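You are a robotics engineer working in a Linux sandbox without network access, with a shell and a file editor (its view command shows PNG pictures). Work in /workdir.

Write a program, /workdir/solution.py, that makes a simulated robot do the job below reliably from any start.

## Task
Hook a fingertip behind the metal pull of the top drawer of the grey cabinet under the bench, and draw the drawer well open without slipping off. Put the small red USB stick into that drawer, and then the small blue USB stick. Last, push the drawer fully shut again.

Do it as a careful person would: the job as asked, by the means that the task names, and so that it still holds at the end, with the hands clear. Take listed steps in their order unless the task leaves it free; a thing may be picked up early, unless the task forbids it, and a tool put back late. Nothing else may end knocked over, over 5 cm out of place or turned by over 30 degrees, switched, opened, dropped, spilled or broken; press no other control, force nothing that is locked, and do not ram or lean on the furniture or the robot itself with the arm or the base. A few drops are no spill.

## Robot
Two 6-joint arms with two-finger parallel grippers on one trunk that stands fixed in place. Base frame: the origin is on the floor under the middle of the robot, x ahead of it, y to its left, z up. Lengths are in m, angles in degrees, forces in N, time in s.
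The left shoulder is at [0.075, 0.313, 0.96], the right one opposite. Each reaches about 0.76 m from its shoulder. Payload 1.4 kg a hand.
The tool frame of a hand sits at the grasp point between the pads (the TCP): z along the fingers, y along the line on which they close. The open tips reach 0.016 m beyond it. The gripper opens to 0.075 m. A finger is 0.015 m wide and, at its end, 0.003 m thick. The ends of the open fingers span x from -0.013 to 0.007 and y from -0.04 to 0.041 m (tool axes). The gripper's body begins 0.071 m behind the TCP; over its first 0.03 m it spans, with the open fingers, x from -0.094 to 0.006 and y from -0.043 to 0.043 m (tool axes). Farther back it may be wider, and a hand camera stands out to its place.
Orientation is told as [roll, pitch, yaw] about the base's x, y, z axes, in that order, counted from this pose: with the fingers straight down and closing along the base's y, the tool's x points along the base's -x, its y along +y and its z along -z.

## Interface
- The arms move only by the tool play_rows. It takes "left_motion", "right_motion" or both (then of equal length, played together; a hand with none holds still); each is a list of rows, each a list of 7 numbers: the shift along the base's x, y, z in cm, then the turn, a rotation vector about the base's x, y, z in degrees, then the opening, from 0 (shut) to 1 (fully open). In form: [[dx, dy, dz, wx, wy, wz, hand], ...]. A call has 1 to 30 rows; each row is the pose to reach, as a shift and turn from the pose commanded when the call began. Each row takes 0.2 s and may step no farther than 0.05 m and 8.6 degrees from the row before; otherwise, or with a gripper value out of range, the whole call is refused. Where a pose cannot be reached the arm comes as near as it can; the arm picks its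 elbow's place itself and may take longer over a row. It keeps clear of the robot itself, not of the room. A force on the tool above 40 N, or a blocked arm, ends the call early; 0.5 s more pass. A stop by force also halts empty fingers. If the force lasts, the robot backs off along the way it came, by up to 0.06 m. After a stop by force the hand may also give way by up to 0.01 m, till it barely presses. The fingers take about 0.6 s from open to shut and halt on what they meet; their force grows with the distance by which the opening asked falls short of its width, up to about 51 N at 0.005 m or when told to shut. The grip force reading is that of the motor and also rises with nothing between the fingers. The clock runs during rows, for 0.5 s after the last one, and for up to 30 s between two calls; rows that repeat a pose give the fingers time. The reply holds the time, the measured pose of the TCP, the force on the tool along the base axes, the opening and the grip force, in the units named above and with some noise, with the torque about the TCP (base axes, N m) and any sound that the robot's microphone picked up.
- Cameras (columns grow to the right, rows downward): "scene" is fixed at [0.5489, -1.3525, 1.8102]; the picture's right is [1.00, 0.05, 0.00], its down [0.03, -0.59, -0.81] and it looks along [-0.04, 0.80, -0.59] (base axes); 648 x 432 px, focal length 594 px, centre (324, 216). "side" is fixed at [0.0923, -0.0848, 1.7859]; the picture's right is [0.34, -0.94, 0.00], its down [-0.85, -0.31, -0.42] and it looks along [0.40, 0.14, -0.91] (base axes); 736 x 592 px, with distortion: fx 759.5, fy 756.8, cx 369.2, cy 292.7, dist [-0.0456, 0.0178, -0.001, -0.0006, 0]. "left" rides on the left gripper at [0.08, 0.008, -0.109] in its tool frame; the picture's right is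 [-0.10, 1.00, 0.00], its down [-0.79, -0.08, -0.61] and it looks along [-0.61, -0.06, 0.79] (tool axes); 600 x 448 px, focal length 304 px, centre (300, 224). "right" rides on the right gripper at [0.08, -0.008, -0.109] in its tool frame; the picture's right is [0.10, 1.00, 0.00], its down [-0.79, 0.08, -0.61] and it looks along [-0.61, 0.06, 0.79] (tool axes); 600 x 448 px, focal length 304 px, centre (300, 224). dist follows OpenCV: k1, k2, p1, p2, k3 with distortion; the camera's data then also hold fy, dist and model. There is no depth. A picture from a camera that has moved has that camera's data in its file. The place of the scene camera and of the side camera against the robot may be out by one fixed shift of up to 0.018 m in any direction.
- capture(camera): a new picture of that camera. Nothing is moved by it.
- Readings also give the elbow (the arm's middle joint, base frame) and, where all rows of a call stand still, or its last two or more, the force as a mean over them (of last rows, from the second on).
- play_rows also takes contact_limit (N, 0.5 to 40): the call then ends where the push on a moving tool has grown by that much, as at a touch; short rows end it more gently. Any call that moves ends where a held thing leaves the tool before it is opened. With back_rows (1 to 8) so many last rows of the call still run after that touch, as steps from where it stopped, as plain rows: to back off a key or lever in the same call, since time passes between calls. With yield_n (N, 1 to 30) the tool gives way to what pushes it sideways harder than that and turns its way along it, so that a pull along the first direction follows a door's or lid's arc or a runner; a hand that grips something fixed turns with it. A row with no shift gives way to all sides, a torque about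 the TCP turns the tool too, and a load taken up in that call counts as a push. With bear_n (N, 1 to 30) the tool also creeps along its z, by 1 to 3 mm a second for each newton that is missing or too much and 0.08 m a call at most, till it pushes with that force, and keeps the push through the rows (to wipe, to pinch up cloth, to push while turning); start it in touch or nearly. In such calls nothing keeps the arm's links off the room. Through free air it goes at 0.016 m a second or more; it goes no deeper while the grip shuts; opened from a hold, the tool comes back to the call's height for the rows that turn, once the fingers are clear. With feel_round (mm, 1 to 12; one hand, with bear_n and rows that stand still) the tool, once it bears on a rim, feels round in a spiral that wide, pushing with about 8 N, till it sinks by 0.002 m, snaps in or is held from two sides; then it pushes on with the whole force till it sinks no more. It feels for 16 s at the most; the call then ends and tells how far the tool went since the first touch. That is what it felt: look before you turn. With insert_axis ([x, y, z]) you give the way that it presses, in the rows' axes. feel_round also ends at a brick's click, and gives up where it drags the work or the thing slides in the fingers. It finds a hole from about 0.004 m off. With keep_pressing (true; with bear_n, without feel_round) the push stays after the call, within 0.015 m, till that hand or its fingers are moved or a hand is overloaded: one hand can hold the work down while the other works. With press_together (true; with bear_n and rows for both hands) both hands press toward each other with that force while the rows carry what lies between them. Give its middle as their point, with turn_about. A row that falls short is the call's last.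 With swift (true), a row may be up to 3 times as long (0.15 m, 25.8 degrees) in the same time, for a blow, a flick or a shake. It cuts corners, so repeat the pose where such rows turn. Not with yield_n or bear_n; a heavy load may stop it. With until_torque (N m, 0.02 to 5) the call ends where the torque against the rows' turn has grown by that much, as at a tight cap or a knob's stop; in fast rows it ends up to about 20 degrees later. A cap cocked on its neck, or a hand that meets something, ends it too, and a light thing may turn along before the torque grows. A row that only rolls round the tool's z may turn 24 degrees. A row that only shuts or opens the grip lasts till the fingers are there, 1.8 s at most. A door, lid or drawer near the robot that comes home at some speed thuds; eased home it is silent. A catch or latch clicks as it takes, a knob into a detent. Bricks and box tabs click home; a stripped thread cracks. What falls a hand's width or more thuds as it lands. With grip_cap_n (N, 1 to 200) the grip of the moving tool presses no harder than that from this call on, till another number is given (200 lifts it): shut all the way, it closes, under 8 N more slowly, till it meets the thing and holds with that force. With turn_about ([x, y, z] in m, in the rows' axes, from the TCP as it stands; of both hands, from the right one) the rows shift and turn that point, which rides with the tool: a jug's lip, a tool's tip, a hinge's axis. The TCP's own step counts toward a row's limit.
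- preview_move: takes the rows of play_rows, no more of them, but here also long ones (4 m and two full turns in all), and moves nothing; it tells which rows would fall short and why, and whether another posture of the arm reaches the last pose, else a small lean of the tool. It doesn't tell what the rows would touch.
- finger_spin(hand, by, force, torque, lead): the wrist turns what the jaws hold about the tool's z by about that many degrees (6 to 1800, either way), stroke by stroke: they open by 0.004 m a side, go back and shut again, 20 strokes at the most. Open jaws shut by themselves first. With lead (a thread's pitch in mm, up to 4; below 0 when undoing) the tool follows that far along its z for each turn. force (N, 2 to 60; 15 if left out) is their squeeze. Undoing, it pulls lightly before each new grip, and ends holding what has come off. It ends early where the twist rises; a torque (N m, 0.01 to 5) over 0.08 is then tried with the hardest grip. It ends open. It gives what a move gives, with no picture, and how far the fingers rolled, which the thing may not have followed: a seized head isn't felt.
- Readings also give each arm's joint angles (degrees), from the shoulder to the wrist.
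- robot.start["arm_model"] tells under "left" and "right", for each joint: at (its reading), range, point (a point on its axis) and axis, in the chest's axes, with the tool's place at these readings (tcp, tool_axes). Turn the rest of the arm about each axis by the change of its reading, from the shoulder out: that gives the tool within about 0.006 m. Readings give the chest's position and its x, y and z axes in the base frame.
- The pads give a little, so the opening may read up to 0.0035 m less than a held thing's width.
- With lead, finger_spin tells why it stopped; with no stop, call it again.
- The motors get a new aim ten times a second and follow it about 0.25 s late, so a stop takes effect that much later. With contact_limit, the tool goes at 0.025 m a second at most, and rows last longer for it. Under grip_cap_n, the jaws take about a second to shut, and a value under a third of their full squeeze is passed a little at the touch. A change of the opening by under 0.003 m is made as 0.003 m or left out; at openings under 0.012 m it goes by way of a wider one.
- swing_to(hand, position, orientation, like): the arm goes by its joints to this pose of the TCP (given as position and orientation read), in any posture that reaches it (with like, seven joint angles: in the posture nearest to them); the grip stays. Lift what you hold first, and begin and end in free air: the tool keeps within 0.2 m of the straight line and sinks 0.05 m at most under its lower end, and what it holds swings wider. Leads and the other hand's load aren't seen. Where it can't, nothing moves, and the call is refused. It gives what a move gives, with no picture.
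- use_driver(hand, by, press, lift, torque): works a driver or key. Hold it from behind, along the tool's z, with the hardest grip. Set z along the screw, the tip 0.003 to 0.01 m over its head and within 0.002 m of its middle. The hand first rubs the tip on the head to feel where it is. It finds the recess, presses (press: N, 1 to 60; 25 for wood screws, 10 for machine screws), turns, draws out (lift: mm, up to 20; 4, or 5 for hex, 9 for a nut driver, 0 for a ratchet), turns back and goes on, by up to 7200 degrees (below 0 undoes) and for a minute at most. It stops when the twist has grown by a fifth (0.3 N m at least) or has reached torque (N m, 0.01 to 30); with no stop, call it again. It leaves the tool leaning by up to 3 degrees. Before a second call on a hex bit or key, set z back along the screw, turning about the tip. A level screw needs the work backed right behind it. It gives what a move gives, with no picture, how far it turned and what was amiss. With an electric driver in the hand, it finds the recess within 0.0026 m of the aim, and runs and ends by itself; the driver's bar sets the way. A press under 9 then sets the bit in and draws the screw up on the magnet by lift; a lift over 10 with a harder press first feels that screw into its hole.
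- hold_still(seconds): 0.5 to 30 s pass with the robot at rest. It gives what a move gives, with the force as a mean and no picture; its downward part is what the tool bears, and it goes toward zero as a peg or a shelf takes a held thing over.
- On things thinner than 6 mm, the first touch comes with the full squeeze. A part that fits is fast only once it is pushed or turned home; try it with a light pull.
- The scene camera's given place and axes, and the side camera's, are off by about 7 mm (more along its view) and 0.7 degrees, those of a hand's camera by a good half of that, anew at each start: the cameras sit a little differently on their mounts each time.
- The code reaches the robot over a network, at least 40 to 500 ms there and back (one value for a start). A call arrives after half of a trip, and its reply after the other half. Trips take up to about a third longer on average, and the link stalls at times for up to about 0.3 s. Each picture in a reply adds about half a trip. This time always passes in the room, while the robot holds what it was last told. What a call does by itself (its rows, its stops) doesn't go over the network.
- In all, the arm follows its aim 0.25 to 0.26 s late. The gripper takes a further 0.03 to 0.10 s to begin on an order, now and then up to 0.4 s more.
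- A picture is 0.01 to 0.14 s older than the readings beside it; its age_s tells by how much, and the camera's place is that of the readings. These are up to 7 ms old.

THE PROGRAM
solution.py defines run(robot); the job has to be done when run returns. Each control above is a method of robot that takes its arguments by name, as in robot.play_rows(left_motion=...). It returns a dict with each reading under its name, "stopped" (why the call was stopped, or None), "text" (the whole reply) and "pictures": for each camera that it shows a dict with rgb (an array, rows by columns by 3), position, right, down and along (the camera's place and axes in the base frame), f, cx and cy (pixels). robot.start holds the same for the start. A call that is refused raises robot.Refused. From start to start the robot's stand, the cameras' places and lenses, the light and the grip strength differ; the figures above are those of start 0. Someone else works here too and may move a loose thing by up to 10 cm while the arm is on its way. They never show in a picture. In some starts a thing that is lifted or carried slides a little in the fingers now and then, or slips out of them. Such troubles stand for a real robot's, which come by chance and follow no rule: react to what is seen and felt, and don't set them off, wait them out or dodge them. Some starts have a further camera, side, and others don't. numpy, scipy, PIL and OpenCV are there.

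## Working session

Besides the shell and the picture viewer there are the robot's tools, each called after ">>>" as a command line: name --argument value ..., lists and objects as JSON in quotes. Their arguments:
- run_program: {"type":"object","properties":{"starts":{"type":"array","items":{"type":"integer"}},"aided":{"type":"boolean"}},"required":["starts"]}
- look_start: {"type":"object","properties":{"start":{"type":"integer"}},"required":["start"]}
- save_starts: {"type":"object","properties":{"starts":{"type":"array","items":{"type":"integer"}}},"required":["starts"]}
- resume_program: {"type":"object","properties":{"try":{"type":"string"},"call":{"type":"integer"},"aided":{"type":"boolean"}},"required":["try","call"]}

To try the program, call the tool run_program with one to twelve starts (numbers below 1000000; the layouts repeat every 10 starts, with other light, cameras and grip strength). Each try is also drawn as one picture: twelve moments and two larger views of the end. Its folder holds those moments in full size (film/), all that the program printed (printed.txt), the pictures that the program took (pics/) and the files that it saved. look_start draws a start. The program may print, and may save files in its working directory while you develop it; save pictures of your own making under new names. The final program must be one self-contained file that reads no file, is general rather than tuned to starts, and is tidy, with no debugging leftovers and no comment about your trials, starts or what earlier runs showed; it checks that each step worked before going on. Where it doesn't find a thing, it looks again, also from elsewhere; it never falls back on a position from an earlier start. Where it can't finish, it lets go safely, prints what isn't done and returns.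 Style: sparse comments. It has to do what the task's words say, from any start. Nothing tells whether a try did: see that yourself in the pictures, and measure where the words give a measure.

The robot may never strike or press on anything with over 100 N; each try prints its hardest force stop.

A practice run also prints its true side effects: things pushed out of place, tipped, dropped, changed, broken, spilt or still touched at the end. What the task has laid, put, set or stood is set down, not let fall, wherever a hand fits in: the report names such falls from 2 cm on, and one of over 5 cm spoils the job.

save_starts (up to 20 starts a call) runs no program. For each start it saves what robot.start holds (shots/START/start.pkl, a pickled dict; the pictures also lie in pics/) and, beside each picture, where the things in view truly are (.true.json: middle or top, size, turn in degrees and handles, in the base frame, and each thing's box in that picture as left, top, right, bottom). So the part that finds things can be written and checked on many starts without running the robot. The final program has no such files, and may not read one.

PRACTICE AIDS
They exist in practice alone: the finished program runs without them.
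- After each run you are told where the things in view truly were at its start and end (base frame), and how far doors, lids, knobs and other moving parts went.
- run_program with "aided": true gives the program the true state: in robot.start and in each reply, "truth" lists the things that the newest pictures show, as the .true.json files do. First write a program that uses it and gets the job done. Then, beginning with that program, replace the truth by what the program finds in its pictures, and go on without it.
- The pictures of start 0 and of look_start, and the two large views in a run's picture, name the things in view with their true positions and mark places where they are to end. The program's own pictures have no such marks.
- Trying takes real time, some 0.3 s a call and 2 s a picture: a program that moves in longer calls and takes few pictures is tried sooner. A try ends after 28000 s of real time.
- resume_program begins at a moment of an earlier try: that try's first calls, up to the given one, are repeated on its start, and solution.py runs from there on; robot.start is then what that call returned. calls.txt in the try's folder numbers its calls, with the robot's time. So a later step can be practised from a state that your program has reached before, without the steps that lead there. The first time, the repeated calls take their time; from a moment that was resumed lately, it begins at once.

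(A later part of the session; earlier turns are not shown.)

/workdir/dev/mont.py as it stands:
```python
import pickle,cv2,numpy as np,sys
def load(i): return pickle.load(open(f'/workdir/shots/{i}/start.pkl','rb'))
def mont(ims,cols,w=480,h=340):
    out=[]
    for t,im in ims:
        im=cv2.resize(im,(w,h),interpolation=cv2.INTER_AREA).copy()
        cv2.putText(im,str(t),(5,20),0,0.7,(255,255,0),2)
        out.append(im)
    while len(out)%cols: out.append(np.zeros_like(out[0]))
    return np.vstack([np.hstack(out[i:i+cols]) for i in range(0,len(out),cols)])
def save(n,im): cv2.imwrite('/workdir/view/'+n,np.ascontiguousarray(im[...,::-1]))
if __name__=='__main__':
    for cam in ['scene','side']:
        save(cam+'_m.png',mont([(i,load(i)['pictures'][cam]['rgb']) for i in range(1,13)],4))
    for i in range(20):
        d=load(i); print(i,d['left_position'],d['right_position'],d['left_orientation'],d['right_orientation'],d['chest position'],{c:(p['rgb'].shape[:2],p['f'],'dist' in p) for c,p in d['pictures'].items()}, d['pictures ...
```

```bash
cd /workdir/dev && cat p4.py dbg.py
```

```text
# ---------------------------------------------------------------- the job

class Job:
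    def __init__(self, robot):
        self.robot = robot
        self.room = Room()
        self.hands = [Hand(robot, side) for side in ("left", "right")]
        self.hand = self.hands[0]
        self.fixed_cameras = [name for name in ("side", "scene") if name in robot.start["pictures"]]
        self.held = None

    def fixed_views(self):
        for name in self.fixed_cameras:
            yield View(self.robot.capture(camera=name)["pictures"][name])

    def travel(self, goal, margin=0.035, hand=None):
        hand = hand or self.hand
        hand.follow(plan_route(self.room, hand, goal, margin), 0.16)

    def use(self, hand):
        for other in self.hands:
            if other is not hand and np.linalg.norm(other.tool.origin - other.parking.origin) > 0.03:
                self.travel(other.parking, 0.05, other)
        self.hand = hand

    def look_from(self, eye, target, margin=0.035):
        """Take a hand-camera picture of a place in the cabinet frame, keeping to the working hand if it can."""
        plans = {hand: plan_view(self.room, hand, *self.room.cabinet.out([target, eye]), margin) for hand in self.hands}
        hand = min(plans, key=lambda hand: plans[hand][0] + 10 * (hand is not self.hand))
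        if not np.isfinite(plans[hand][0]):
            raise Trouble("no hand can get a view")
        self.use(hand)
        hand.grip(FULL_GAP)
        self.travel(plans[hand][1], margin)
        return hand.look()

    def adopt(self, seen):
        """Take over a fitted frame as it lies about the fingers; any tilt in it is the arm's own error."""
        fingers, axes = self.hand.tool.origin, self.room.cabinet.axes
        self.room.cabinet = Frame(fingers - axes @ seen.into(fingers), axes)

    def refit(self, view, shift, degrees, slide=1e-4, openings=None):
        fits = [fit_cabinet(view, self.room.cabinet, opening, self.hand.tool.origin, shift, degrees, slide)
                for opening in ([self.room.opening] * 3 if openings is None else openings)]
        seen, opening, match = max(fits, key=lambda fit: evidence(fit[2]))
        if quality(match) < 0.28 or evidence(match) < 15:
            raise Trouble("the cabinet is not seen where it was expected")
        self.adopt(seen)
        self.room.opening = opening
        return seen

    # -- finding the cabinet

    def search_views(self):
        pictures = self.robot.start["pictures"]
        yield [View(pictures[name]) for name in self.fixed_cameras]
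        self.use(None)
        yield list(self.fixed_views())
        for heading, hand in itertools.product((-30, 10), self.hands):
            self.use(hand)
            self.travel(Frame(*skeleton(hand.base, np.array([hand.sign * heading, 0, 92, 88, 0, 0]))[4:]))
            yield [hand.look()]

    def find_cabinet(self):
        for hand in self.hands:
            hand.look(self.robot.start["pictures"][hand.side])
        for views in self.search_views():
            fits = [fit_cabinet(view, guess, 0.0, guess.out(0.5 * Z), 0.015, np.array([1, 1, 4]))
                    for view in views for guess in cabinet_guesses(view)]
            seen, _, match = max(fits, key=lambda fit: evidence(fit[2]) - (fit[0].out(PULL_Z * Z)[2] - PULL_Z) ** 2 / 0.008 ** 2)
            if evidence(match) < 15:
                continue
            self.room.cabinet = seen.levelled(PULL_Z * Z)
            self.room.cabinet.origin[2] = 0
            try:
                self.use(plan_slide(self.room, self.hands, np.arange(0, DRAW_TO + 0.01, 0.02), False)[0])
                self.refit(self.look_from((0.3, 0, 0.95), (0.02, 0, 0.48), 0.07), 0.02, 3)
                return
            except Trouble as trouble:
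                print(f"Looking again: {trouble}")
        raise Trouble("the cabinet was not found")

    # -- the drawer

    def view_front(self):
        eye = np.array([0.24, 0.12 * np.sign(self.room.cabinet.into(self.hand.base)[1]), 0.76]) + self.room.opening / 2 * X
        return self.look_from(eye, (0.02 + self.room.opening / 2, 0, 0.51), 0.04)

    def view_drawer(self, anywhere=False):
        """Look into the drawer, measure its opening and note what lies in it."""
        room = self.room
        aside = 0.12 * np.sign(room.cabinet.into(self.hand.base)[1])
        view = self.look_from((0.26, aside, 0.92), (0.17, 0, TRAY_FLOOR))
        seen = self.refit(view, 0.01, 2.5, 0.012, np.r_[[room.opening] * 3, np.arange(0, 0.38, 0.03) if anywhere else []])
        room.things["drawer"] = drawer_contents(view, seen, room.opening)
        return view, seen

    def finger_at(self, axes, out, up):
        return Frame(self.room.cabinet.out(finger_pose(axes, out, up)), self.room.cabinet.axes @ axes)

    def finger_out(self):
        cabinet, tool = self.room.cabinet, self.hand.tool
        return (cabinet.into(tool.origin) - finger_pose(cabinet.axes.T @ tool.axes, 0.0, 0.0))[0]

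    def open_drawer(self):
        room = self.room
        if room.opening < 0.05:
            self.refit(self.view_front(), 0.01, 3, 0.003)
        elif self.view_drawer(anywhere=True) and room.opening > WELL_OPEN:
            return
        openings = np.linspace(room.opening, DRAW_TO, int((DRAW_TO - room.opening) / 0.02) + 2)
        hand, path = plan_slide(room, self.hands, openings, False)
        self.use(hand)
        hand.grip(FULL_GAP)

        def entering(rise):
            inset = min(0.02, tip_at_bar(path[0], False) - 0.008)
            return self.finger_at(path[0], room.opening + inset + rise * slant(path[0]), rise - HOOK_DEPTH)

        self.travel(entering(0.085).moved(0.025 * room.cabinet.axes[:, 0]))
        self.refit(hand.look(), 0.007, 3)
        hand.reach(entering(0.05))
        self.refit(hand.look(), 0.004, 3)
        try:
            hand.reach(entering(0.033), within=0.004)
            if not hand.reach(entering(0), 0.03, within=0.006):
                raise Trouble("the finger did not go in behind the pull")
            lead = (hand.aim.origin - hand.tool.origin) * Z
            poses = [self.finger_at(axes, opening + tip_at_bar(axes, False), -HOOK_DEPTH).moved(lead) for axes, opening in zip(path, openings)]
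            for part in np.array_split(poses, 3):
                hand.follow(part, 0.05)
                room.opening = self.finger_out() - tip_at_bar(room.cabinet.axes.T @ hand.tool.axes, False)
        finally:
            self.unhook()
        self.view_drawer(anywhere=True)
        if room.opening < WELL_OPEN:
            raise Trouble(f"the drawer came out only {room.opening:.2f} m")

    def unhook(self):
        hand, cabinet = self.hand, self.room.cabinet
        hand.follow([Frame(hand.tool.origin - 0.004 * cabinet.axes[:, 0], hand.aim.axes)], 0.04)
        hand.shift(cabinet.axes @ [0.065 * slant(cabinet.axes.T @ hand.aim.axes), 0, 0.065])

    def shut_drawer(self):
        room = self.room
        openings = np.linspace(0, room.opening + 0.015, int(room.opening / 0.02) + 2)
        hand, path = plan_slide(room, self.hands, openings, True)
        self.use(hand)
        hand.grip(FULL_GAP)
        outward = room.cabinet.axes[:, 0]
        poses = [self.finger_at(axes, opening + tip_at_bar(axes, True), -HOOK_DEPTH) for axes, opening in zip(path, openings)][::-1]
        self.travel(poses[0].moved(0.055 * Z + (0.01 + 0.055 * slant(path[-1])) * outward))
        hand.reach(poses[0].moved(0.01 * outward), within=0.006, tries=2)
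        lead = (hand.aim.origin - hand.tool.origin) * Z
        room.things.clear()
        try:
            hand.follow([pose.moved(lead) for pose in poses], 0.05)
            stalls = 0
            for _ in range(10):
                before = self.finger_out()
                hand.shift(-0.008 * outward, 0.02)
                stalls = stalls + 1 if before - self.finger_out() < 0.002 else 0
                if stalls == 3:
                    break
        finally:
            room.opening = max(self.finger_out() - tip_at_bar(room.cabinet.axes.T @ hand.tool.axes, True) - 0.008, 0)
            hand.follow([Frame(hand.tool.origin + 0.04 * outward, hand.aim.axes)], 0.06)
        self.refit(self.view_front(), 0.01, 3, 0.008)
        if room.opening > 0.003:
            raise Trouble(f"the drawer still stands {room.opening * 1000:.0f} mm open")

    # -- the sticks

    def sticks_in(self, view, colour, frame=None):
        """Sticks of that colour on the bench or in the drawer, the best match first."""
        frame = frame or self.room.cabinet
        view = view.within(frame)
        found = []
        for outline, height in itertools.product(blobs(view, colour), (BENCH_TOP, TRAY_FLOOR)):
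            x, y, _ = view.on_level(outline.mean(axis=0), height)
            if (-0.35 < x < BENCH_OUT + 0.03 and abs(y) < 0.4) if height == BENCH_TOP else (-0.05 < x < self.room.opening and abs(y) < FRONT_HALF):
                misfit, stick = fit_stick(view, outline, height, 0.01)
                if misfit < 2:
                    stick.origin[2] = height
                    found.append((misfit, stick))
        return [stick for _, stick in sorted(found, key=lambda item: item[0])]

    def find_stick(self, colour):
        def views():
            yield from ((view, None) for view in self.fixed_views())
            for y in (-0.08, 0.15, -0.22):
                yield self.look_from((0.08, y, 1.05), (-0.08, y, BENCH_TOP)), None
                if y == -0.08:
                    yield self.view_drawer()

        for view, frame in views():
            for stick in self.sticks_in(view, colour, frame)[:2]:
                if stick.origin[2] == TRAY_FLOOR:
                    near = self.view_drawer()
                else:
                    near = self.look_from(stick.origin + [0.12, 0, 0.22], stick.origin), None
                for other in {"red", "blue"} - {colour}:
                    self.room.things["bench"] = np.reshape([s.out(grid((-0.025, -0.01, 0.01, 0.025), (-0.005, 0.005), (0.005,)).T)
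                                                            for s in self.sticks_in(near[0], other, near[1])], (-1, 3))
                for found in self.sticks_in(near[0], colour, near[1]):
                    return Frame(self.room.cabinet.out(found.origin), self.room.cabinet.axes @ found.axes)
        raise Trouble(f"the {colour} stick was not found")

    def sight(self, colour, height, slack):
        """The stick as the working hand's camera sees it now."""
        view = self.hand.look()
        fits = [fit_stick(view, outline, height, slack) for outline in blobs(view, colour)]
        misfit, stick = min(fits, key=lambda fit: fit[0], default=(np.inf, None))
        if misfit > 2.5:
            raise Trouble(f"the {colour} stick is no longer in view")
        return stick

    def pick(self, colour):
        stick = self.find_stick(colour)
        height = stick.origin[2]
        for _ in range(4):
            planned = Frame(np.r_[stick.origin[:2], height], stick.axes)
            hand, axes, gap = plan_grasp(self.room, self.hands, planned)
            self.use(hand)
            self.travel(Frame(tips_on(axes, planned.origin + 0.05 * Z, gap), axes), 0.03)
            stick = self.sight(colour, height, 0.01)
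            if np.linalg.norm(stick.origin - planned.origin) < 0.025 and abs(stick.axes[:, 0] @ planned.axes[:, 1]) < 0.15:
                break
        else:
            raise Trouble(f"the {colour} stick does not lie still")
        hand.grip(gap)
        try:
            for _ in range(3):
                hand.reach(Frame(tips_on(axes, stick.origin + 0.02 * Z, gap), axes))
                hovering, stick = stick, self.sight(colour, stick.origin[2], 0.005)
                if np.linalg.norm(stick.origin - hovering.origin) > 0.02:
                    raise Trouble(f"the {colour} stick has moved")
                hand.reach(Frame(tips_on(axes, stick.origin + 0.011 * Z, gap), axes), within=0.004)
                hand.touch_down(0.035)
                between = hand.tool.origin - tips_on(hand.tool.axes, np.zeros(3), gap)
                stick = self.sight(colour, between[2], 0.003)
                along, across, above = stick.into(between)
                if abs(along) < 0.008 and abs(across) < 0.009 and above < 0.004:
                    break
            else:
                raise Trouble(f"the fingers did not settle round the {colour} stick")
            hand.grip(0.0)
            if hand.gap > 0.005:
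                self.held = hand.tool.axes.T @ stick.axes
            else:
                hand.grip(gap)
        finally:
            hand.follow([Frame(hand.tool.origin + 0.04 * Z, hand.aim.axes)], 0.05)

    def check_held(self):
        if self.held is None or self.hand.gap < 0.005:
            self.held = None
            raise Trouble("the stick is not in the fingers")

    def put_down(self):
        hand = self.hand
        self.check_held()
        way, spot = plan_carry(self.room, hand, hand.tool.axes @ self.held)
        hand.follow(way[1:] + [spot.moved(0.05 * Z)], 0.12)
        self.check_held()
        hand.reach(spot.moved(0.025 * Z), within=0.005)
        hand.touch_down(0.05)
        self.check_held()
        hand.grip(hand.gap + 0.016)
        self.held = None
        hand.shift(0.1 * Z, 0.08)

    def stow(self, colour):
        if self.held is None or self.hand.gap < 0.005:
            self.held = None
            self.pick(colour)
        self.put_down()
        view, seen = self.view_drawer()
        if not any(stick.origin[2] == TRAY_FLOOR for stick in self.sticks_in(view, colour, seen)):
            raise Trouble(f"the {colour} stick is not seen in the drawer")

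    def withdraw(self):
        if self.held is not None:
            self.hand.touch_down(0.3)
            self.hand.grip(self.hand.gap + 0.016)
            self.held = None
            self.hand.shift(0.08 * Z)
        self.use(None)


def attempt(robot, step, tries):
    for _ in range(tries):
        try:
            step()
            return True
        except (Trouble, robot.Refused) as trouble:
            print(f"Trouble: {trouble}")
    return False


def run(robot):
    job = Job(robot)
    steps = [("find the cabinet", job.find_cabinet, 2),
             ("open the top drawer", job.open_drawer, 5),
             ("put the red stick in", lambda: job.stow("red"), 7),
             ("put the blue stick in", lambda: job.stow("blue"), 7),
             ("shut the drawer", job.shut_drawer, 4)]
    while steps and attempt(robot, *steps[0][1:]):
        print(f"Done: {steps.pop(0)[0]}")
    left = [name for name, _, _ in steps]
    if not attempt(robot, job.withdraw, 3):
        left.append("take the hands clear")
    if left:
        print("Not done: " + ", ".join(left))


# ======== dev only
import pickle, time, functools, traceback
np.set_printoptions(precision=3, suppress=True, linewidth=220)
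_L = []; _T = []; _J = {}
def _say(*a): _T.append(' '.join(str(x) for x in a))
_print = print
def print(*a): _print(*a); _say('!!', *a)
class _R:
    def __init__(s, r): s.r = r; s.start = r.start; s.Refused = r.Refused; s.last = r.start; s.n = 0
    def capture(s, camera):
        d = s.r.capture(camera=camera); s.n += 1; job = _J['job']; c = job.room.cabinet
        who = [f.name for f in traceback.extract_stack()[-5:-1]]
        _L.append(dict(n=s.n, cam=camera, pic=d['pictures'][camera], truth=d.get('truth'), who=who, read={k: v for k, v in s.last.items() if k != 'pictures'},
                       cab=None if c is None else (c.origin.copy(), c.axes.copy()), opening=job.room.opening, mount={h.side: list(h.mount_errors) for h in job.hands}))
        _say(s.n, 'PIC', len(_L) - 1, camera, who[-3:], [(t.get('now', t.get('centre'))) for t in d.get('truth', []) if t['name'] == 'top parts cabinet drawer' or 'usb' in t['name']])
        return d
    def play_rows(s, **k):
        d = s.r.play_rows(**k); s.n += 1; s.last = d
        for key in d:
            if 'sound' in key or 'heard' in key or 'micro' in key: print('sound', s.n, key, d[key])
        return d
def _wrap(obj, name, show):
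    f = getattr(obj, name) if not isinstance(obj, dict) else obj[name]
    @functools.wraps(f)
    def g(*a, **k):
        t = time.process_time(); r = f(*a, **k); _say('  ', name, show(r, *a), f'[{time.process_time() - t:.1f}s]'); return r
    obj.__setitem__(name, g) if isinstance(obj, dict) else setattr(obj, name, g)
def _eul(R): return Rotation.from_matrix(R @ DOWNWARD).as_euler('yxz', degrees=True).round()
G = globals()
_wrap(Hand, 'play', lambda r, h, P, A: f"{_J['r'].n} {h.side[0]} t{_J['r'].last['time']} n{len(P)} p{(h.tool.origin * 1e3).round(1)} lag{((h.tool.origin - h.aim.origin) * 1e3).round(1)}{turn_between(h.aim.axes, h.tool.axes).round(1)} F{_J['r'].last[h.side + '_wrist_force']} g{h.gap} e{joints_for(h.base, h.aim.origin, h.aim.axes)[2]:.0f}")
_wrap(G, 'fit_cabinet', lambda r, *a: f"{r[0].out([.04, 0, PULL_Z])} {Rotation.from_matrix(r[0].axes).as_euler('xyz', degrees=True).round(1)} op{r[1]:.4f} q{quality(r[2]):.2f} e{evidence(r[2]):.0f}")
_wrap(G, 'fit_stick', lambda r, *a: f"{r[0]:.2f}" + ('' if r[1] is None else f" {(r[1].origin * 1e3).round(1)} {np.degrees(np.arctan2(r[1].axes[1, 0], r[1].axes[0, 0])) % 180:.0f}"))
_wrap(G, 'mount_error', lambda r, *a: f"{(r[0] * 1e3).round(1)} q{r[1]:.2f}")
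_wrap(G, 'plan_slide', lambda r, *a: f"{r[0].side} n{len(r[1])}/{len(a[2])} {[_eul(x).tolist() for x in r[1][::4]]}")
_wrap(G, 'plan_grasp', lambda r, *a: f"{r[0].side} {_eul(r[1])} {r[2]}")
_wrap(G, 'plan_view', lambda r, room, h, *a: f"{h.side} {r[0]:.1f} eye{room.cabinet.into(r[1].out(h.mount.origin))}")
_wrap(G, 'plan_carry', lambda r, room, *a: f"{room.cabinet.into(r[1].origin)} {_eul(r[1].axes)}")
_wrap(Job, 'adopt', lambda r, j, s: f"{j.room.cabinet.out([.04, 0, PULL_Z])}")
_wrap(Job, '__init__', lambda r, j, *a: _J.update(job=j))
_run = run
def run(robot):
    _J['r'] = _R(robot)
    try: _run(_J['r'])
    finally:
        pickle.dump(_L, open('log.pkl', 'wb')); open('trace.txt', 'w').write('\n'.join(_T))
```

```bash
cd /workdir/runs && ls && ls 012_start2 012_start2/pics | head -60; cat 012_start2/printed.txt; cut -c1-200 012_start2/trace.txt | head -220
```

```text
002_start0
002_start5
002_start7
003_start0
003_start5
003_start7
007_start0
007_start2
007_start4
008_start0
009_start0
010_start0
010_start1
010_start2
011_start0
011_start1
011_start2
012_start0
012_start1
012_start2
012_start2:
calls.txt
film
film.png
log.pkl
pics
printed.txt
solution.py
trace.txt

012_start2/pics:
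000_left.json
000_left.png
000_right.json
000_right.png
000_scene.json
000_scene.png
000_side.json
000_side.png
004_right.json
004_right.png
007_right.json
007_right.png
012_left.json
012_left.png
014_left.json
014_left.png
027_left.json
027_left.png
029_side.json
029_side.png
031_left.json
031_left.png
037_right.json
037_right.png
043_right.json
043_right.png
053_right.json
053_right.png
074_side.json
074_side.png
075_scene.json
075_scene.png
077_right.json
077_right.png
080_right.json
080_right.png
082_right.json
082_right.png
084_side.json
084_side.png
085_scene.json
085_scene.png
087_right.json
087_right.png
090_right.json
090_right.png
092_right.json
092_right.png
094_side.json
Done: find the cabinet
Done: open the top drawer
Trouble: the right arm stopped: stopped in row 3 (right hand): the force on the tool passed its limit at 40 N (the readings are from after the stop); the commanded pose is now the measured one
Trouble: the right arm stopped: stopped in row 9 (right hand): the force on the tool passed its limit at 42 N (the readings are from after the stop); the commanded pose is now the measured one
Trouble: the right arm stopped: stopped in row 9 (right hand): the force on the tool passed its limit at 40 N (the readings are from after the stop); the commanded pose is now the measured one
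Trouble: the right arm stopped: stopped in row 9 (right hand): the force on the tool passed its limit at 40 N (the readings are from after the stop); the commanded pose is now the measured one
Trouble: the right arm stopped: stopped in row 11 (right hand): the force on the tool passed its limit at 40 N (the readings are from after the stop); the commanded pose is now the measured one
Trouble: the right arm stopped: stopped in row 7 (right hand): the force on the tool passed its limit at 40 N (the readings are from after the stop); the commanded pose is now the measured one
Trouble: the right arm stopped: stopped in row 7 (right hand): the force on the tool passed its limit at 40 N (the readings are from after the stop); the commanded pose is now the measured one
Not done: put the red stick in, put the blue stick in, shut the drawer
   __init__ None [0.0s]
   mount_error [-3.4  2.4 -1.2] q0.59 [0.1s]
   mount_error [-3.5 -1.1  4. ] q0.54 [0.0s]
   fit_cabinet [ 0.424 -0.155  0.569] [  0.5   0.5 135.1] op-0.0000 q0.24 e12 [0.1s]
   fit_cabinet [ 0.434 -0.152  0.525] [  0.4   0.5 134.5] op-0.0000 q0.26 e15 [0.1s]
   fit_cabinet [0.662 0.326 0.529] [   0.5    1.7 -136.1] op-0.0000 q0.11 e-40 [0.1s]
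   fit_cabinet [ 0.449 -0.154  0.541] [ -0.3   0.3 135.3] op0.0000 q0.49 e142 [0.1s]
   fit_cabinet [ 0.448 -0.152  0.544] [ -0.3   0.4 135.5] op0.0000 q0.48 e136 [0.1s]
   fit_cabinet [ 0.45  -0.156  0.539] [ -0.2   0.2 135.1] op0.0000 q0.49 e142 [0.1s]
   plan_slide right n17/18 [[5.0, -24.0, -90.0], [-4.0, -11.0, -90.0], [-5.0, -10.0, -90.0], [-5.0, -10.0, -90.0], [-0.0, 4.0, -90.0]] [0.4s]
   play 1 l t7.5 n15 p[253.  401.  979.7] lag[ 3.1  0.9 -0.4][0.1 0.  0.3] F[3.6, -0.4, 0.8] g0.0751 e95 [0.0s]
   plan_view left 1.6 eye[ 0.308 -0.039  0.939] [0.0s]
   plan_view right 1.7 eye[0.209 0.046 0.964] [0.0s]
   play 2 r t10.4 n11 p[ 373.3 -111.8  864.1] lag[-0.8  0.1  2.3][0.6 0.  0.2] F[-2.0, -1.4, 0.8] g0.0751 e72 [0.0s]
3 PIC 0 right ['find_cabinet', 'look_from', 'look'] [0.0, [0.541, -0.188, 0.744], [0.612, -0.117, 0.744]]
   mount_error [-3.5 -1.1  4.2] q0.64 [0.0s]
   fit_cabinet [ 0.437 -0.173  0.544] [  1.3   1.1 134.7] op-0.0000 q0.41 e98 [0.1s]
   fit_cabinet [ 0.437 -0.173  0.544] [  1.3   1.1 134.7] op-0.0000 q0.41 e98 [0.1s]
   fit_cabinet [ 0.437 -0.173  0.544] [  1.3   1.1 134.7] op-0.0000 q0.41 e98 [0.1s]
   adopt [ 0.438 -0.163  0.543] [0.0s]
!! Done: find the cabinet
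   plan_view left 4.8 eye[0.259 0.088 0.801] [0.0s]
   plan_view right 1.4 eye[0.272 0.086 0.768] [0.0s]
   play 4 r t13.3 n9 p[324.7 -98.3 695.1] lag[1.4 2.  3.7][ 0.7 -0.  -0.1] F[0.4, -0.1, 1.1] g0.0751 e100 [0.0s]
5 PIC 1 right ['view_front', 'look_from', 'look'] [0.0, [0.541, -0.188, 0.744], [0.612, -0.117, 0.744]]
   mount_error [-3.5 -1.1  3.7] q0.42 [0.0s]
   fit_cabinet [ 0.44  -0.161  0.556] [ -0.1   1.4 133.3] op0.0003 q0.56 e134 [0.1s]
   fit_cabinet [ 0.44  -0.161  0.556] [ -0.1   1.4 133.3] op0.0003 q0.56 e134 [0.1s]
   fit_cabinet [ 0.44  -0.161  0.556] [ -0.1   1.4 133.3] op0.0003 q0.56 e134 [0.1s]
   adopt [ 0.439 -0.155  0.553] [0.0s]
   plan_slide left n18/18 [[-15.0, 35.0, 90.0], [-15.0, 25.0, 90.0], [-15.0, 10.0, 90.0], [-20.0, 10.0, 90.0], [-39.0, 9.0, 90.0]] [0.3s]
   play 6 r t18.3 n18 p[ 249.1 -400.   976.4] lag[-0.8 -0.1 -3.7][-0.1  0.7 -0.1] F[-0.2, 0.8, -2.1] g0.0751 e95 [0.0s]
   play 7 l t24.3 n27 p[380.9 -83.9 607.5] lag[2.6 0.3 4.2][-0.  -0.2  0.6] F[-0.9, 2.3, 3.4] g0.0751 e88 [0.0s]
8 PIC 2 left ['attempt', 'open_drawer', 'look'] [0.0, [0.541, -0.188, 0.744], [0.612, -0.117, 0.744]]
   mount_error [-3.4  2.4 -0.8] q0.64 [0.0s]
   fit_cabinet [ 0.433 -0.168  0.565] [ -0.2   2.7 134.1] op0.0003 q0.47 e73 [0.1s]
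   fit_cabinet [ 0.433 -0.168  0.565] [ -0.2   2.7 134.1] op0.0003 q0.47 e73 [0.1s]
   fit_cabinet [ 0.433 -0.168  0.565] [ -0.2   2.7 134.1] op0.0003 q0.47 e73 [0.1s]
   adopt [ 0.433 -0.165  0.56 ] [0.0s]
   play 9 l t27.3 n10 p[ 406.9 -131.8  577.5] lag[ 2.5 -2.   6.1][-0.7 -0.6 -0.3] F[-2.5, 3.9, 3.6] g0.0751 e66 [0.0s]
10 PIC 3 left ['attempt', 'open_drawer', 'look'] [0.0, [0.541, -0.188, 0.744], [0.612, -0.117, 0.744]]
   mount_error [-3.3  2.4 -0.9] q0.63 [0.0s]
   fit_cabinet [ 0.43  -0.17   0.563] [ -0.7   2.4 135. ] op0.0003 q0.45 e64 [0.1s]
   fit_cabinet [ 0.43  -0.17   0.563] [ -0.7   2.4 135. ] op0.0003 q0.45 e64 [0.1s]
   fit_cabinet [ 0.43  -0.17   0.563] [ -0.7   2.4 135. ] op0.0003 q0.45 e64 [0.1s]
   adopt [ 0.43  -0.17   0.562] [0.0s]
   play 11 l t29.5 n6 p[ 412.5 -142.7  559.8] lag[ 2.8 -2.5  6.1][-0.9 -0.6 -0.3] F[-1.6, 3.0, 3.5] g0.0751 e58 [0.0s]
   play 12 l t32.1 n10 p[ 427.7 -159.9  527. ] lag[ 2.  -4.   6.3][-0.8 -0.5 -0.2] F[-3.4, 4.5, 5.1] g0.0751 e40 [0.0s]
   play 13 l t35.7 n15 p[ 368.9 -100.8  549.7] lag[ 24.1 -24.7  18.3][-5.2 -5.1 -0.4] F[4.7, -4.2, -2.5] g0.0751 e72 [0.0s]
   play 14 l t39.5 n16 p[286.1 -18.6 551.7] lag[ 29.5 -29.3  13.1][-5.3 -6.4 -0.3] F[4.0, -1.3, -0.6] g0.0751 e99 [0.0s]
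   play 15 l t43.3 n16 p[207.6  57.7 550.2] lag[ 40.1 -34.4  12. ][-6.8 -8.1  0.2] F[4.2, -2.0, 4.3] g0.0751 e119 [0.0s]
   play 16 l t46.1 n11 p[211.2  56.7 547.4] lag[ 0.8  1.8 -2.8][-0.1 -0.8 -0.3] F[0.2, 1.0, -1.9] g0.0751 e110 [0.0s]
   play 17 l t48.7 n10 p[204.4  62.5 612.5] lag[-1.   2.6 -2.7][ 0.5 -0.1 -0.2] F[0.0, 0.2, -2.7] g0.0751 e120 [0.0s]
   plan_view left 1.2 eye[ 0.281 -0.12   0.889] [0.0s]
   plan_view right 3.3 eye[ 0.258 -0.091  0.935] [0.0s]
   play 18 l t53.6 n21 p[311.2  15.8 787.2] lag[-0.7  0.5  1.7][-0.5  0.4  0.2] F[-1.0, 3.7, 0.6] g0.0751 e102 [0.0s]
19 PIC 4 left ['view_drawer', 'look_from', 'look'] [0.2838, [0.541, -0.188, 0.744], [0.612, -0.117, 0.744]]
   mount_error [-3.3  2.4 -0.9] q0.37 [0.0s]
   fit_cabinet [ 0.438 -0.177  0.556] [ -0.6   1.5 133.7] op0.2890 q0.56 e92 [0.1s]
   fit_cabinet [ 0.438 -0.177  0.556] [ -0.6   1.5 133.7] op0.2890 q0.56 e92 [0.1s]
   fit_cabinet [ 0.438 -0.177  0.556] [ -0.6   1.5 133.7] op0.2890 q0.56 e92 [0.1s]
   fit_cabinet [ 0.413 -0.159  0.564] [  0.5  -4.5 132.7] op0.0067 q0.15 e-14 [0.1s]
   fit_cabinet [ 0.426 -0.179  0.605] [  0.5   4.2 132.8] op0.0183 q0.28 e34 [0.1s]
   fit_cabinet [ 0.439 -0.192  0.569] [ -0.9   4.7 134.2] op0.0702 q0.22 e7 [0.1s]
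   fit_cabinet [ 0.422 -0.175  0.569] [  0.    0.2 133.2] op0.0524 q0.22 e10 [0.1s]
   fit_cabinet [ 0.404 -0.191  0.57 ] [  3.1   0.1 130.1] op0.1115 q0.17 e-10 [0.1s]
   fit_cabinet [ 0.427 -0.133  0.536] [ -4.2  -4.6 136.8] op0.1708 q0.18 e-2 [0.1s]
   fit_cabinet [ 0.436 -0.167  0.565] [ -1.4   3.7 134.5] op0.1984 q0.28 e21 [0.1s]
   fit_cabinet [ 0.434 -0.165  0.568] [ -0.2   3.9 133.3] op0.2585 q0.50 e75 [0.1s]
   fit_cabinet [ 0.402 -0.158  0.534] [  0.2  -0.4 133.3] op0.2511 q0.49 e79 [0.1s]
   fit_cabinet [ 0.438 -0.175  0.558] [ -0.7   1.8 133.7] op0.2872 q0.55 e91 [0.1s]
   fit_cabinet [ 0.438 -0.178  0.555] [ -0.6   1.4 133.6] op0.2898 q0.56 e92 [0.1s]
   fit_cabinet [ 0.44  -0.183  0.55 ] [ -0.4   0.6 133.5] op0.2956 q0.56 e88 [0.1s]
   fit_cabinet [ 0.438 -0.185  0.55 ] [ -1.1   2.3 134.3] op0.3337 q0.40 e39 [0.1s]
   adopt [ 0.437 -0.171  0.55 ] [0.0s]
!! Done: open the top drawer
20 PIC 5 side ['views', '<genexpr>', 'fixed_views'] [0.2838, [0.541, -0.188, 0.744], [0.612, -0.117, 0.744]]
   fit_stick 0.33 [-48.3 -55.1 740.4] 179 [0.0s]
   plan_view left 2.6 eye[ 0.096 -0.102  0.945] [0.0s]
   plan_view right 2.2 eye[ 0.066 -0.041  0.955] [0.0s]
   play 21 l t58.3 n11 p[ 468.8 -144.6  839.1] lag[-2.2 -1.9  3.2][-0.7  0.3 -0.2] F[-1.1, 2.6, 1.1] g0.0751 e63 [0.0s]
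22 PIC 6 left ['find_stick', 'look_from', 'look'] [0.2838, [0.541, -0.188, 0.744], [0.612, -0.117, 0.744]]
   mount_error [-3.3  2.4 -0.9] q0.67 [0.0s]
   fit_stick 4.12 [ 73.1 -57.7 761. ] 88 [0.0s]
   fit_stick 17.38 [ 70.1 -52.5 731.3] 88 [0.0s]
   fit_stick 0.78 [-63.7 -53.5 748.3] 180 [0.0s]
   plan_grasp right [-10.   0. -45.] 0.046 [0.1s]
   play 23 l t62.5 n16 p[492.7 233.6 911.1] lag[ 2.4 -1.4 -3.3][ 0.4 -0.  -0.5] F[1.8, -0.2, -0.8] g0.0751 e79 [0.0s]
   play 24 l t66.3 n16 p[251.5 401.8 980. ] lag[ 1.6  1.7 -0.1][ 0.2 -0.  -0.6] F[4.0, 0.8, 1.8] g0.0751 e95 [0.0s]
   play 25 r t70.3 n17 p[ 546.8 -205.4  810.2] lag[-0.3 -1.   5.4][ 0.1 -0.3  0.3] F[-3.7, -0.9, -0.1] g0.0751 e40 [0.0s]
26 PIC 7 right ['pick', 'sight', 'look'] [0.2838, [0.541, -0.188, 0.744], [0.612, -0.117, 0.744]]
   mount_error [-3.5 -1.1  4.1] q0.60 [0.0s]
   fit_stick 0.33 [ 547.5 -192.6  737.1] 133 [0.0s]
   play 27 r t72.3 n5 p[ 546.9 -205.3  809.4] lag[-0.2 -0.9  4.6][ 0.2 -0.1  0.3] F[-6.3, -1.1, -0.7] g0.0461 e40 [0.0s]
   play 28 r t74.3 n7 p[ 548.8 -191.3  775.5] lag[ 2.5 -1.1  6.5][ 0.5 -0.6  0.1] F[-0.3, -1.1, 1.6] g0.0461 e42 [0.0s]
   play 29 r t75.7 n4 p[ 545.1 -191.4  770.4] lag[ 1.5 -1.4  3.3][ 0.3 -0.2  0.1] F[1.5, 0.3, 0.4] g0.0461 e43 [0.0s]
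   play 30 r t77.1 n4 p[ 544.3 -191.4  770.7] lag[-0.2 -1.7  0.4][0.4 0.1 0.1] F[3.7, 0.1, -0.9] g0.0461 e43 [0.0s]
31 PIC 8 right ['pick', 'sight', 'look'] [0.2838, [0.541, -0.188, 0.744], [0.612, -0.117, 0.744]]
   fit_stick 0.30 [ 547.8 -191.9  737.5] 133 [0.0s]
   play 32 r t78.7 n4 p[ 546.3 -189.3  769.1] lag[-0.2 -0.5  4.6][ 0.4 -0.1  0.1] F[-6.6, -1.8, 1.9] g0.0461 e42 [0.0s]
   play 33 r t80.1 n4 p[ 546.9 -189.8  766.1] lag[0.4 0.1 5.7][ 0.4 -0.1  0.1] F[-4.7, -0.3, 0.9] g0.0461 e42 [0.0s]
   play 34 r t81.5 n4 p[ 548.7 -189.4  763.1] lag[2.2 0.5 6.7][ 0.5 -0.5  0. ] F[-3.4, -1.5, 1.5] g0.0461 e42 [0.0s]
   play 35 r t82.9 n4 p[ 549.5 -189.4  760.3] lag[3.  0.5 7.9][ 0.5 -0.8  0.1] F[-0.2, 0.5, 1.7] g0.0461 e43 [0.0s]
   play 36 r t84.3 n4 p[ 549.4 -189.5  756.7] lag[2.9 0.4 8.3][ 0.5 -0.6  0.1] F[1.0, 0.5, 2.0] g0.0461 e43 [0.0s]
   play 37 r t85.7 n4 p[ 549.4 -189.5  756.5] lag[ 2.9  0.4 12.1][ 0.5 -0.6  0.1] F[-0.3, -0.5, 3.9] g0.0461 e43 [0.0s]
   play 38 r t87.1 n4 p[ 549.4 -189.4  756.6] lag[ 2.9  0.5 10.2][ 0.5 -0.6  0.1] F[-1.4, 0.0, 2.6] g0.0461 e43 [0.0s]
39 PIC 9 right ['pick', 'sight', 'look'] [0.2838, [0.541, -0.188, 0.744], [0.612, -0.117, 0.744]]
   fit_stick 0.62 [ 547.2 -191.1  738.4] 133 [0.0s]
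   play 40 r t89.3 n5 p[ 545.5 -191.9  755.9] lag[-1.  -2.   9.5][-0.2  0.2  0.3] F[0.6, -0.6, 3.6] g0.0169 e43 [0.0s]
   play 41 r t91.5 n8 p[ 541.1 -193.6  785.1] lag[ -4.4  -1.7 -10.8][-0.4  1.1  0.2] F[-1.4, -0.4, -0.7] g0.0169 e40 [0.0s]
   plan_carry [ 0.131 -0.057  0.533] [-18.  -1.  30.] [0.1s]
   play 42 r t97.2 n25 p[413.  -67.2 584.2] lag[ 0.7 -0.6  3.2][-0.1 -0.  -0.3] F[-4.7, -4.1, 5.8] g0.0169 e79 [0.0s]
   play 43 r t99.0 n6 p[412.2 -66.8 556.6] lag[ 0.6 -0.7  3.8][-0.1  0.1 -0.3] F[-2.3, -1.1, 2.8] g0.0169 e76 [0.0s]
   play 44 r t100.5 n4 p[413.8 -65.9 552.9] lag[2.2 0.2 4.1][-0.  -0.1 -0.3] F[-2.0, -1.4, 2.6] g0.0169 e75 [0.0s]
   play 45 r t101.8 n4 p[411.7 -67.3 548.5] lag[ 0.1 -1.2  3.7][-0.2  0.1 -0.3] F[-1.2, -1.4, 2.7] g0.0169 e75 [0.0s]
   play 46 r t103.2 n4 p[412.5 -66.7 544.4] lag[ 0.9 -0.6  3.6][-0.1  0.1 -0.3] F[-2.8, -1.8, 3.1] g0.0169 e74 [0.0s]
   play 47 r t104.6 n4 p[412.8 -66.3 541.2] lag[ 1.2 -0.2  4.4][-0.1  0.1 -0.3] F[-1.9, -2.2, 2.8] g0.0169 e73 [0.0s]
   play 48 r t106.2 n4 p[413.8 -65.7 536.9] lag[2.2 0.4 4.1][-0.  -0.1 -0.2] F[-2.0, -1.3, 3.0] g0.0169 e73 [0.0s]
   play 49 r t107.6 n4 p[413.1 -66.  535.5] lag[1.5 0.1 6.7][-0.1  0.1 -0.2] F[-3.4, -2.8, 5.9] g0.0169 e72 [0.0s]
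   play 50 r t109.0 n4 p[413.6 -65.7 535.1] lag[ 2.   0.4 10.3][-0.4  0.5 -0.2] F[-3.5, -1.7, 7.9] g0.0169 e71 [0.0s]
   play 51 r t110.4 n4 p[414.1 -65.2 535.3] lag[2.5 0.9 8.5][-0.3  0.4 -0.2] F[-1.0, -1.2, 5.9] g0.0169 e72 [0.0s]
   play 52 r t112.6 n5 p[414.5 -66.1 535.5] lag[ 2.9 -0.   8.7][-0.4  0.4 -0.3] F[-0.4, -0.1, 1.6] g0.0329 e72 [0.0s]
   play 53 r t115.2 n10 p[410.9 -68.3 621. ] lag[-0.7 -2.2 -5.8][-0.3  0.3 -0.1] F[3.5, 3.0, -4.8] g0.0329 e84 [0.0s]
   plan_view left 2.8 eye[0.273 0.087 0.933] [0.0s]
   plan_view right 0.7 eye[0.23  0.124 0.893] [0.0s]
   play 54 r t117.5 n5 p[410.9 -68.5 620.7] lag[-0.7 -2.4 -6.1][-0.4  0.4 -0.2] F[-1.4, 0.1, 0.0] g0.0751 e84 [0.0s]
!! Trouble: the right arm stopped: stopped in row 3 (right hand): the force on the tool passed its limit at 40 N (the readings are from after the stop); the commanded pose is now the measured one
56 PIC 10 side ['views', '<genexpr>', 'fixed_views'] [0.2838, [0.412, -0.07, 0.52], [0.612, -0.117, 0.744]]
57 PIC 11 scene ['views', '<genexpr>', 'fixed_views'] [0.2838, [0.412, -0.07, 0.52], [0.612, -0.117, 0.744]]
   plan_view left 4.2 eye[ 0.138 -0.111  1.051] [0.0s]
   plan_view right 2.2 eye[ 0.077 -0.037  1.026] [0.0s]
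   play 58 r t124.0 n21 p[ 500.7 -179.1  916.1] lag[-0.7  2.8 -7.5][-0.6  0.7  0.7] F[-5.9, -1.5, -3.6] g0.0751 e53 [0.0s]
59 PIC 12 right ['views', 'look_from', 'look'] [0.2838, [0.412, -0.07, 0.52], [0.612, -0.117, 0.744]]
   mount_error [-3.4 -1.1  4.1] q0.56 [0.0s]
   plan_view left 2.9 eye[0.284 0.116 0.906] [0.0s]
   plan_view right 0.7 eye[0.263 0.106 0.935] [0.0s]
   play 60 r t127.6 n14 p[278.1 -85.6 817.9] lag[ 1.   0.3 -1.3][-0.3  0.2 -0.4] F[3.1, 2.8, -1.1] g0.0751 e92 [0.0s]
61 PIC 13 right ['view_drawer', 'look_from', 'look'] [0.2838, [0.412, -0.07, 0.52], [0.612, -0.117, 0.744]]
   fit_cabinet [ 0.47  -0.192  0.557] [  0.5   5.2 136.8] op0.2954 q0.29 e36 [0.1s]
   fit_cabinet [ 0.476 -0.2    0.539] [ -1.3   1.4 135.6] op0.3039 q0.34 e50 [0.1s]
   fit_cabinet [ 0.476 -0.2    0.539] [ -1.3   1.4 135.6] op0.3039 q0.34 e51 [0.1s]
   adopt [ 0.466 -0.2    0.532] [0.0s]
   fit_stick 1.24 [159.1 -47.6 523. ] 78 [0.0s]
   plan_view left 3.2 eye[0.319 0.098 0.94 ] [0.0s]
   plan_view right 0.1 eye[0.246 0.12  0.925] [0.0s]
   play 62 r t129.9 n5 p[ 315.5 -128.6  794.3] lag[ 1.3  1.9 -1.8][-0.2 -0.3 -0.2] F[3.0, 1.8, -1.0] g0.0751 e99 [0.0s]
63 PIC 14 right ['view_drawer', 'look_from', 'look'] [0.2838, [0.412, -0.07, 0.52], [0.612, -0.117, 0.744]]
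   fit_cabinet [ 0.47  -0.193  0.531] [ -2.5  -2.2 136.1] op0.3156 q0.33 e43 [0.1s]
   fit_cabinet [ 0.47  -0.193  0.531] [ -2.5  -2.2 136.1] op0.3156 q0.33 e43 [0.1s]
   fit_cabinet [ 0.47  -0.193  0.531] [ -2.5  -2.2 136.1] op0.3156 q0.33 e43 [0.1s]
   adopt [ 0.469 -0.21   0.535] [0.0s]
   fit_stick inf [0.0s]
   fit_stick 1.22 [151.7 -48.  523.8] 75 [0.0s]
   plan_grasp right [-10.   0.  30.] 0.046 [0.1s]
!! Trouble: the right arm stopped: stopped in row 9 (right hand): the force on the tool passed its limit at 42 N (the readings are from after the stop); the commanded pose is now the measured one
65 PIC 15 side ['views', '<genexpr>', 'fixed_views'] [0.2838, [0.412, -0.07, 0.52], [0.612, -0.117, 0.744]]
66 PIC 16 scene ['views', '<genexpr>', 'fixed_views'] [0.2838, [0.412, -0.07, 0.52], [0.612, -0.117, 0.744]]
   plan_view left 5.7 eye[ 0.126 -0.143  0.999] [0.0s]
   plan_view right 1.4 eye[ 0.071 -0.08   1.032] [0.0s]
   play 67 r t137.9 n20 p[ 550.3 -203.5  898.9] lag[  5.3   4.5 -11.8][-2.2 -0.2  0.7] F[0.2, 0.5, -3.3] g0.0751 e60 [0.0s]
68 PIC 17 right ['views', 'look_from', 'look'] [0.2838, [0.412, -0.07, 0.52], [0.612, -0.117, 0.744]]
   plan_view left 3.3 eye[0.266 0.107 0.925] [0.0s]
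   plan_view right 1.0 eye[0.259 0.097 0.908] [0.0s]
   play 69 r t142.1 n17 p[ 333.1 -122.4  777.5] lag[ 8.2  3.  -4.6][ 0.4 -1.9  0.1] F[2.3, 0.4, -0.9] g0.0751 e98 [0.0s]
70 PIC 18 right ['view_drawer', 'look_from', 'look'] [0.2838, [0.412, -0.07, 0.52], [0.612, -0.117, 0.744]]
   fit_cabinet [ 0.475 -0.195  0.533] [  0.4   0.1 133.9] op0.3190 q0.39 e54 [0.1s]
   fit_cabinet [ 0.475 -0.195  0.533] [  0.4   0.1 133.9] op0.3190 q0.39 e54 [0.1s]
   fit_cabinet [ 0.475 -0.195  0.533] [  0.4   0.1 133.9] op0.3190 q0.39 e54 [0.1s]
   adopt [ 0.478 -0.19   0.533] [0.0s]
   fit_stick 1.27 [162.4 -45.3 525. ] 77 [0.0s]
   plan_view left 3.0 eye[0.308 0.103 0.905] [0.0s]
   plan_view right 0.1 eye[0.254 0.123 0.93 ] [0.0s]
   play 71 r t144.7 n7 p[ 318.7 -111.2  794.6] lag[ 6.9  4.2 -1.9][ 1.7 -1.8  0.5] F[-3.2, -2.3, 1.1] g0.0751 e91 [0.0s]
72 PIC 19 right ['view_drawer', 'look_from', 'look'] [0.2838, [0.412, -0.07, 0.52], [0.612, -0.117, 0.744]]
   fit_cabinet [ 0.471 -0.193  0.529] [ -0.9  -3.1 135.1] op0.3290 q0.31 e37 [0.1s]
   fit_cabinet [ 0.471 -0.193  0.529] [ -0.9  -3.1 135.1] op0.3290 q0.31 e37 [0.1s]
   fit_cabinet [ 0.471 -0.193  0.529] [ -0.9  -3.1 135.1] op0.3290 q0.31 e37 [0.1s]
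   adopt [ 0.478 -0.205  0.537] [0.0s]
   fit_stick inf [0.0s]
   fit_stick 1.31 [154.  -45.7 524.7] 77 [0.0s]
   plan_grasp right [-10.   0.  32.] 0.046 [0.1s]
!! Trouble: the right arm stopped: stopped in row 9 (right hand): the force on the tool passed its limit at 40 N (the readings are from after the stop); the commanded pose is now the measured one
74 PIC 20 side ['views', '<genexpr>', 'fixed_views'] [0.2838, [0.412, -0.07, 0.52], [0.612, -0.117, 0.744]]
75 PIC 21 scene ['views', '<genexpr>', 'fixed_views'] [0.2838, [0.412, -0.07, 0.52], [0.612, -0.117, 0.744]]
   plan_view left 5.5 eye[ 0.117 -0.147  1.025] [0.0s]
   plan_view right 1.5 eye[ 0.101 -0.047  1.025] [0.0s]
   play 76 r t152.1 n17 p[ 546.9 -185.   903.9] lag[ 4.5  2.9 -9.1][-1.3  0.1  0.3] F[6.5, 0.9, -0.9] g0.0751 e48 [0.0s]
77 PIC 22 right ['views', 'look_from', 'look'] [0.2838, [0.412, -0.07, 0.52], [0.612, -0.117, 0.744]]
   plan_view left 3.3 eye[0.269 0.094 0.943] [0.0s]
   plan_view right 0.9 eye[0.274 0.095 0.93 ] [0.0s]
   play 78 r t155.3 n12 p[ 319.6 -128.2  797. ] lag[ 6.2 -0.8 -3. ][-1.  -0.8 -0.2] F[3.9, 2.3, -1.2] g0.0751 e104 [0.0s]
79 PIC 23 right ['view_drawer', 'look_from', 'look'] [0.2838, [0.412, -0.07, 0.52], [0.612, -0.117, 0.744]]
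   fit_cabinet [ 0.467 -0.195  0.53 ] [ -0.5  -2.2 135.1] op0.3270 q0.38 e44 [0.1s]
   fit_cabinet [ 0.467 -0.195  0.53 ] [ -0.5  -2.2 135.1] op0.3270 q0.38 e44 [0.1s]
   fit_cabinet [ 0.467 -0.195  0.53 ] [ -0.5  -2.2 135.1] op0.3270 q0.38 e44 [0.1s]
   adopt [ 0.473 -0.204  0.536] [0.0s]
   fit_stick 1.14 [156.  -48.3 523.6] 76 [0.0s]
   plan_view left 3.1 eye[0.286 0.089 0.92 ] [0.0s]
   plan_view right 0.1 eye[0.255 0.108 0.917] [0.0s]
   play 80 r t157.5 n5 p[ 320.4 -134.7  783.2] lag[ 6.3  1.4 -1.6][-1.2 -1.  -0.3] F[2.5, 1.8, -0.6] g0.0751 e109 [0.0s]
81 PIC 24 right ['view_drawer', 'look_from', 'look'] [0.2838, [0.412, -0.07, 0.52], [0.612, -0.117, 0.744]]
   fit_cabinet [ 0.468 -0.195  0.527] [ -0.8  -2.1 135.1] op0.3273 q0.39 e47 [0.1s]
   fit_cabinet [ 0.468 -0.195  0.527] [ -0.8  -2.1 135.1] op0.3273 q0.39 e47 [0.1s]
   fit_cabinet [ 0.468 -0.195  0.527] [ -0.8  -2.2 135.1] op0.3273 q0.39 e47 [0.1s]
   adopt [ 0.472 -0.203  0.532] [0.0s]
   fit_stick inf [0.0s]
   fit_stick 1.15 [156.1 -47.7 523.4] 75 [0.0s]
   plan_grasp right [-10.   0.  31.] 0.046 [0.1s]
!! Trouble: the right arm stopped: stopped in row 9 (right hand): the force on the tool passed its limit at 40 N (the readings are from after the stop); the commanded pose is now the measured one
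83 PIC 25 side ['views', '<genexpr>', 'fixed_views'] [0.2838, [0.412, -0.07, 0.52], [0.612, -0.117, 0.744]]
   fit_stick 6.52 [181.6 -42.2 503.7] 151 [0.0s]
84 PIC 26 scene ['views', '<genexpr>', 'fixed_views'] [0.2838, [0.412, -0.07, 0.52], [0.612, -0.117, 0.744]]
   plan_view left 6.1 eye[ 0.161 -0.158  1.046] [0.0s]
   plan_view right 1.5 eye[ 0.087 -0.096  1.03 ] [0.0s]
   play 85 r t165.1 n17 p[ 557.3 -182.3  905.4] lag[  1.7   3.6 -10.2][-1.2  0.1  1.4] F[-1.9, -0.1, -2.8] g0.0751 e49 [0.0s]
86 PIC 27 right ['views', 'look_from', 'look'] [0.2838, [0.412, -0.07, 0.52], [0.612, -0.117, 0.744]]
   plan_view left 3.2 eye[0.273 0.09  0.946] [0.0s]
   plan_view right 1.0 eye[0.26  0.112 0.922] [0.0s]
   play 87 r t168.7 n14 p[ 321.8 -140.   787.7] lag[ 4.8 -0.6 -4.5][-0.1 -0.9  0.5] F[3.6, 2.3, -0.9] g0.0751 e103 [0.0s]
88 PIC 28 right ['view_drawer', 'look_from', 'look'] [0.2838, [0.412, -0.07, 0.52], [0.612, -0.117, 0.744]]
```

```bash
cd /workdir/runs && sed -n 50,68p 012_start2/calls.txt | cut -c1-900; ls 012_start2/film; cat ../dev/logv.py; cat ../dev/geo.py
```

```text
50 109.0 s play_rows
51 110.4 s play_rows
52 112.6 s play_rows
53 115.2 s play_rows
54 117.5 s play_rows
55 118.7 s play_rows
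56 118.7 s capture
57 118.9 s capture
58 124.0 s play_rows
59 124.1 s capture
60 127.6 s play_rows
61 127.7 s capture
62 129.9 s play_rows
63 130.0 s capture
64 132.9 s play_rows
65 133.0 s capture
66 133.2 s capture
67 137.9 s play_rows
68 138.0 s capture
00_0s.png
01_18s.png
02_30s.png
03_49s.png
04_70s.png
05_82s.png
06_103s.png
07_115s.png
08_133s.png
09_158s.png
10_172s.png
11_196s.png
from geo import *
import sys
def getlog(r): return pickle.load(open(f'/workdir/runs/{r}/log.pkl','rb'))
if __name__=='__main__':
    ims=[(t+c,d['pictures'][c]['rgb']) for r in sys.argv[2:] for t,c,d in getlog(r) if c in sys.argv[1]]
    save('a.png',mont(ims,4,500,374))
import numpy as np, cv2, json
from scipy.spatial.transform import Rotation as Rot
from scipy.optimize import least_squares
from mont import *
R0=np.diag([-1.,1,-1])
def ori2R(o): return Rot.from_euler('xyz',o,degrees=True).as_matrix()@R0
def R2ori(R): return Rot.from_matrix(R@R0.T).as_euler('xyz',degrees=True)
class Cam:
    def __init__(s,p):
        s.p=np.array(p['position'],float); s.R=np.array([p['right'],p['down'],p['along']],float).T
        s.K=np.array([[p['f'],0,p['cx']],[0,p.get('fy',p['f']),p['cy']],[0,0,1.]]); s.d=np.array(p.get('dist',[0]*5),float)
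        s.rgb=p.get('rgb')
    def proj(s,X):
        X=np.atleast_2d(X); c=(X-s.p)@s.R
        return cv2.projectPoints(c.reshape(-1,1,3),np.zeros(3),np.zeros(3),s.K,s.d)[0].reshape(-1,2)
    def ray(s,uv):
        uv=np.atleast_2d(np.array(uv,float))
        n=cv2.undistortPoints(uv.reshape(-1,1,2),s.K,s.d).reshape(-1,2)
        return np.c_[n,np.ones(len(n))]@s.R.T
    def onz(s,uv,z):
        r=s.ray(uv); return s.p+r*((z-s.p[2])/r[:,2])[:,None]
    def onplane(s,uv,p0,n):
        r=s.ray(uv); return s.p+r*(((p0-s.p)@n)/(r@n))[:,None]
def truth(i):
    t=json.load(open(f'/workdir/shots/{i}/pics/000_scene.true.json'))['things']
    d=[x for x in t if 'drawer' in x['name']][0]
    u=np.array(d['axis']);u/=np.linalg.norm(u)
    return np.array(d['handles'][0]),u,[np.array(x['centre']) for x in t if x['name']=='usb stick']
class Arm:
    def __init__(s,m,chest=(0,0,.96)):
        k=[0,1,3,4,5,6]
        s.at=np.radians(np.array(m['at']))[k]; s.ax=np.array(m['axis'])[k]; s.pt=np.array(m['point'])[k]+chest
        s.rng=np.radians(np.array(m['range']))[k]; s.tcp=np.array(m['tcp'])+chest; s.Rt=np.array(m['tool_axes']).T
    def fk(s,q,full=False):
        R=np.eye(3);t=np.zeros(3);P=[];A=[]
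        for a,p,d in zip(s.ax,s.pt,q-s.at):
            P.append(R@p+t);A.append(R@a)
            Ri=cv2.Rodrigues(a*d)[0]; t=R@(p-Ri@p)+t; R=R@Ri
        if full: return R@s.tcp+t,R@s.Rt,np.array(P),np.array(A)
        return R@s.tcp+t,R@s.Rt
    def ik(s,p,R,q0=None):
        q=(s.at if q0 is None else q0).copy()
        for it in range(60):
            x,Rx,P,A=s.fk(q,True)
            e=np.r_[p-x,0.2*cv2.Rodrigues(R@Rx.T)[0].ravel()]
            if np.linalg.norm(e)<1e-4: break
            J=np.r_[np.cross(A,x-P).T,0.2*A.T]
            dq=J.T@np.linalg.solve(J@J.T+1e-4*np.eye(6),e)
            q=np.clip(q+dq*min(1,0.3/max(abs(dq).max(),1e-9)),s.rng[:,0],s.rng[:,1])
        return q,np.linalg.norm(e)
```

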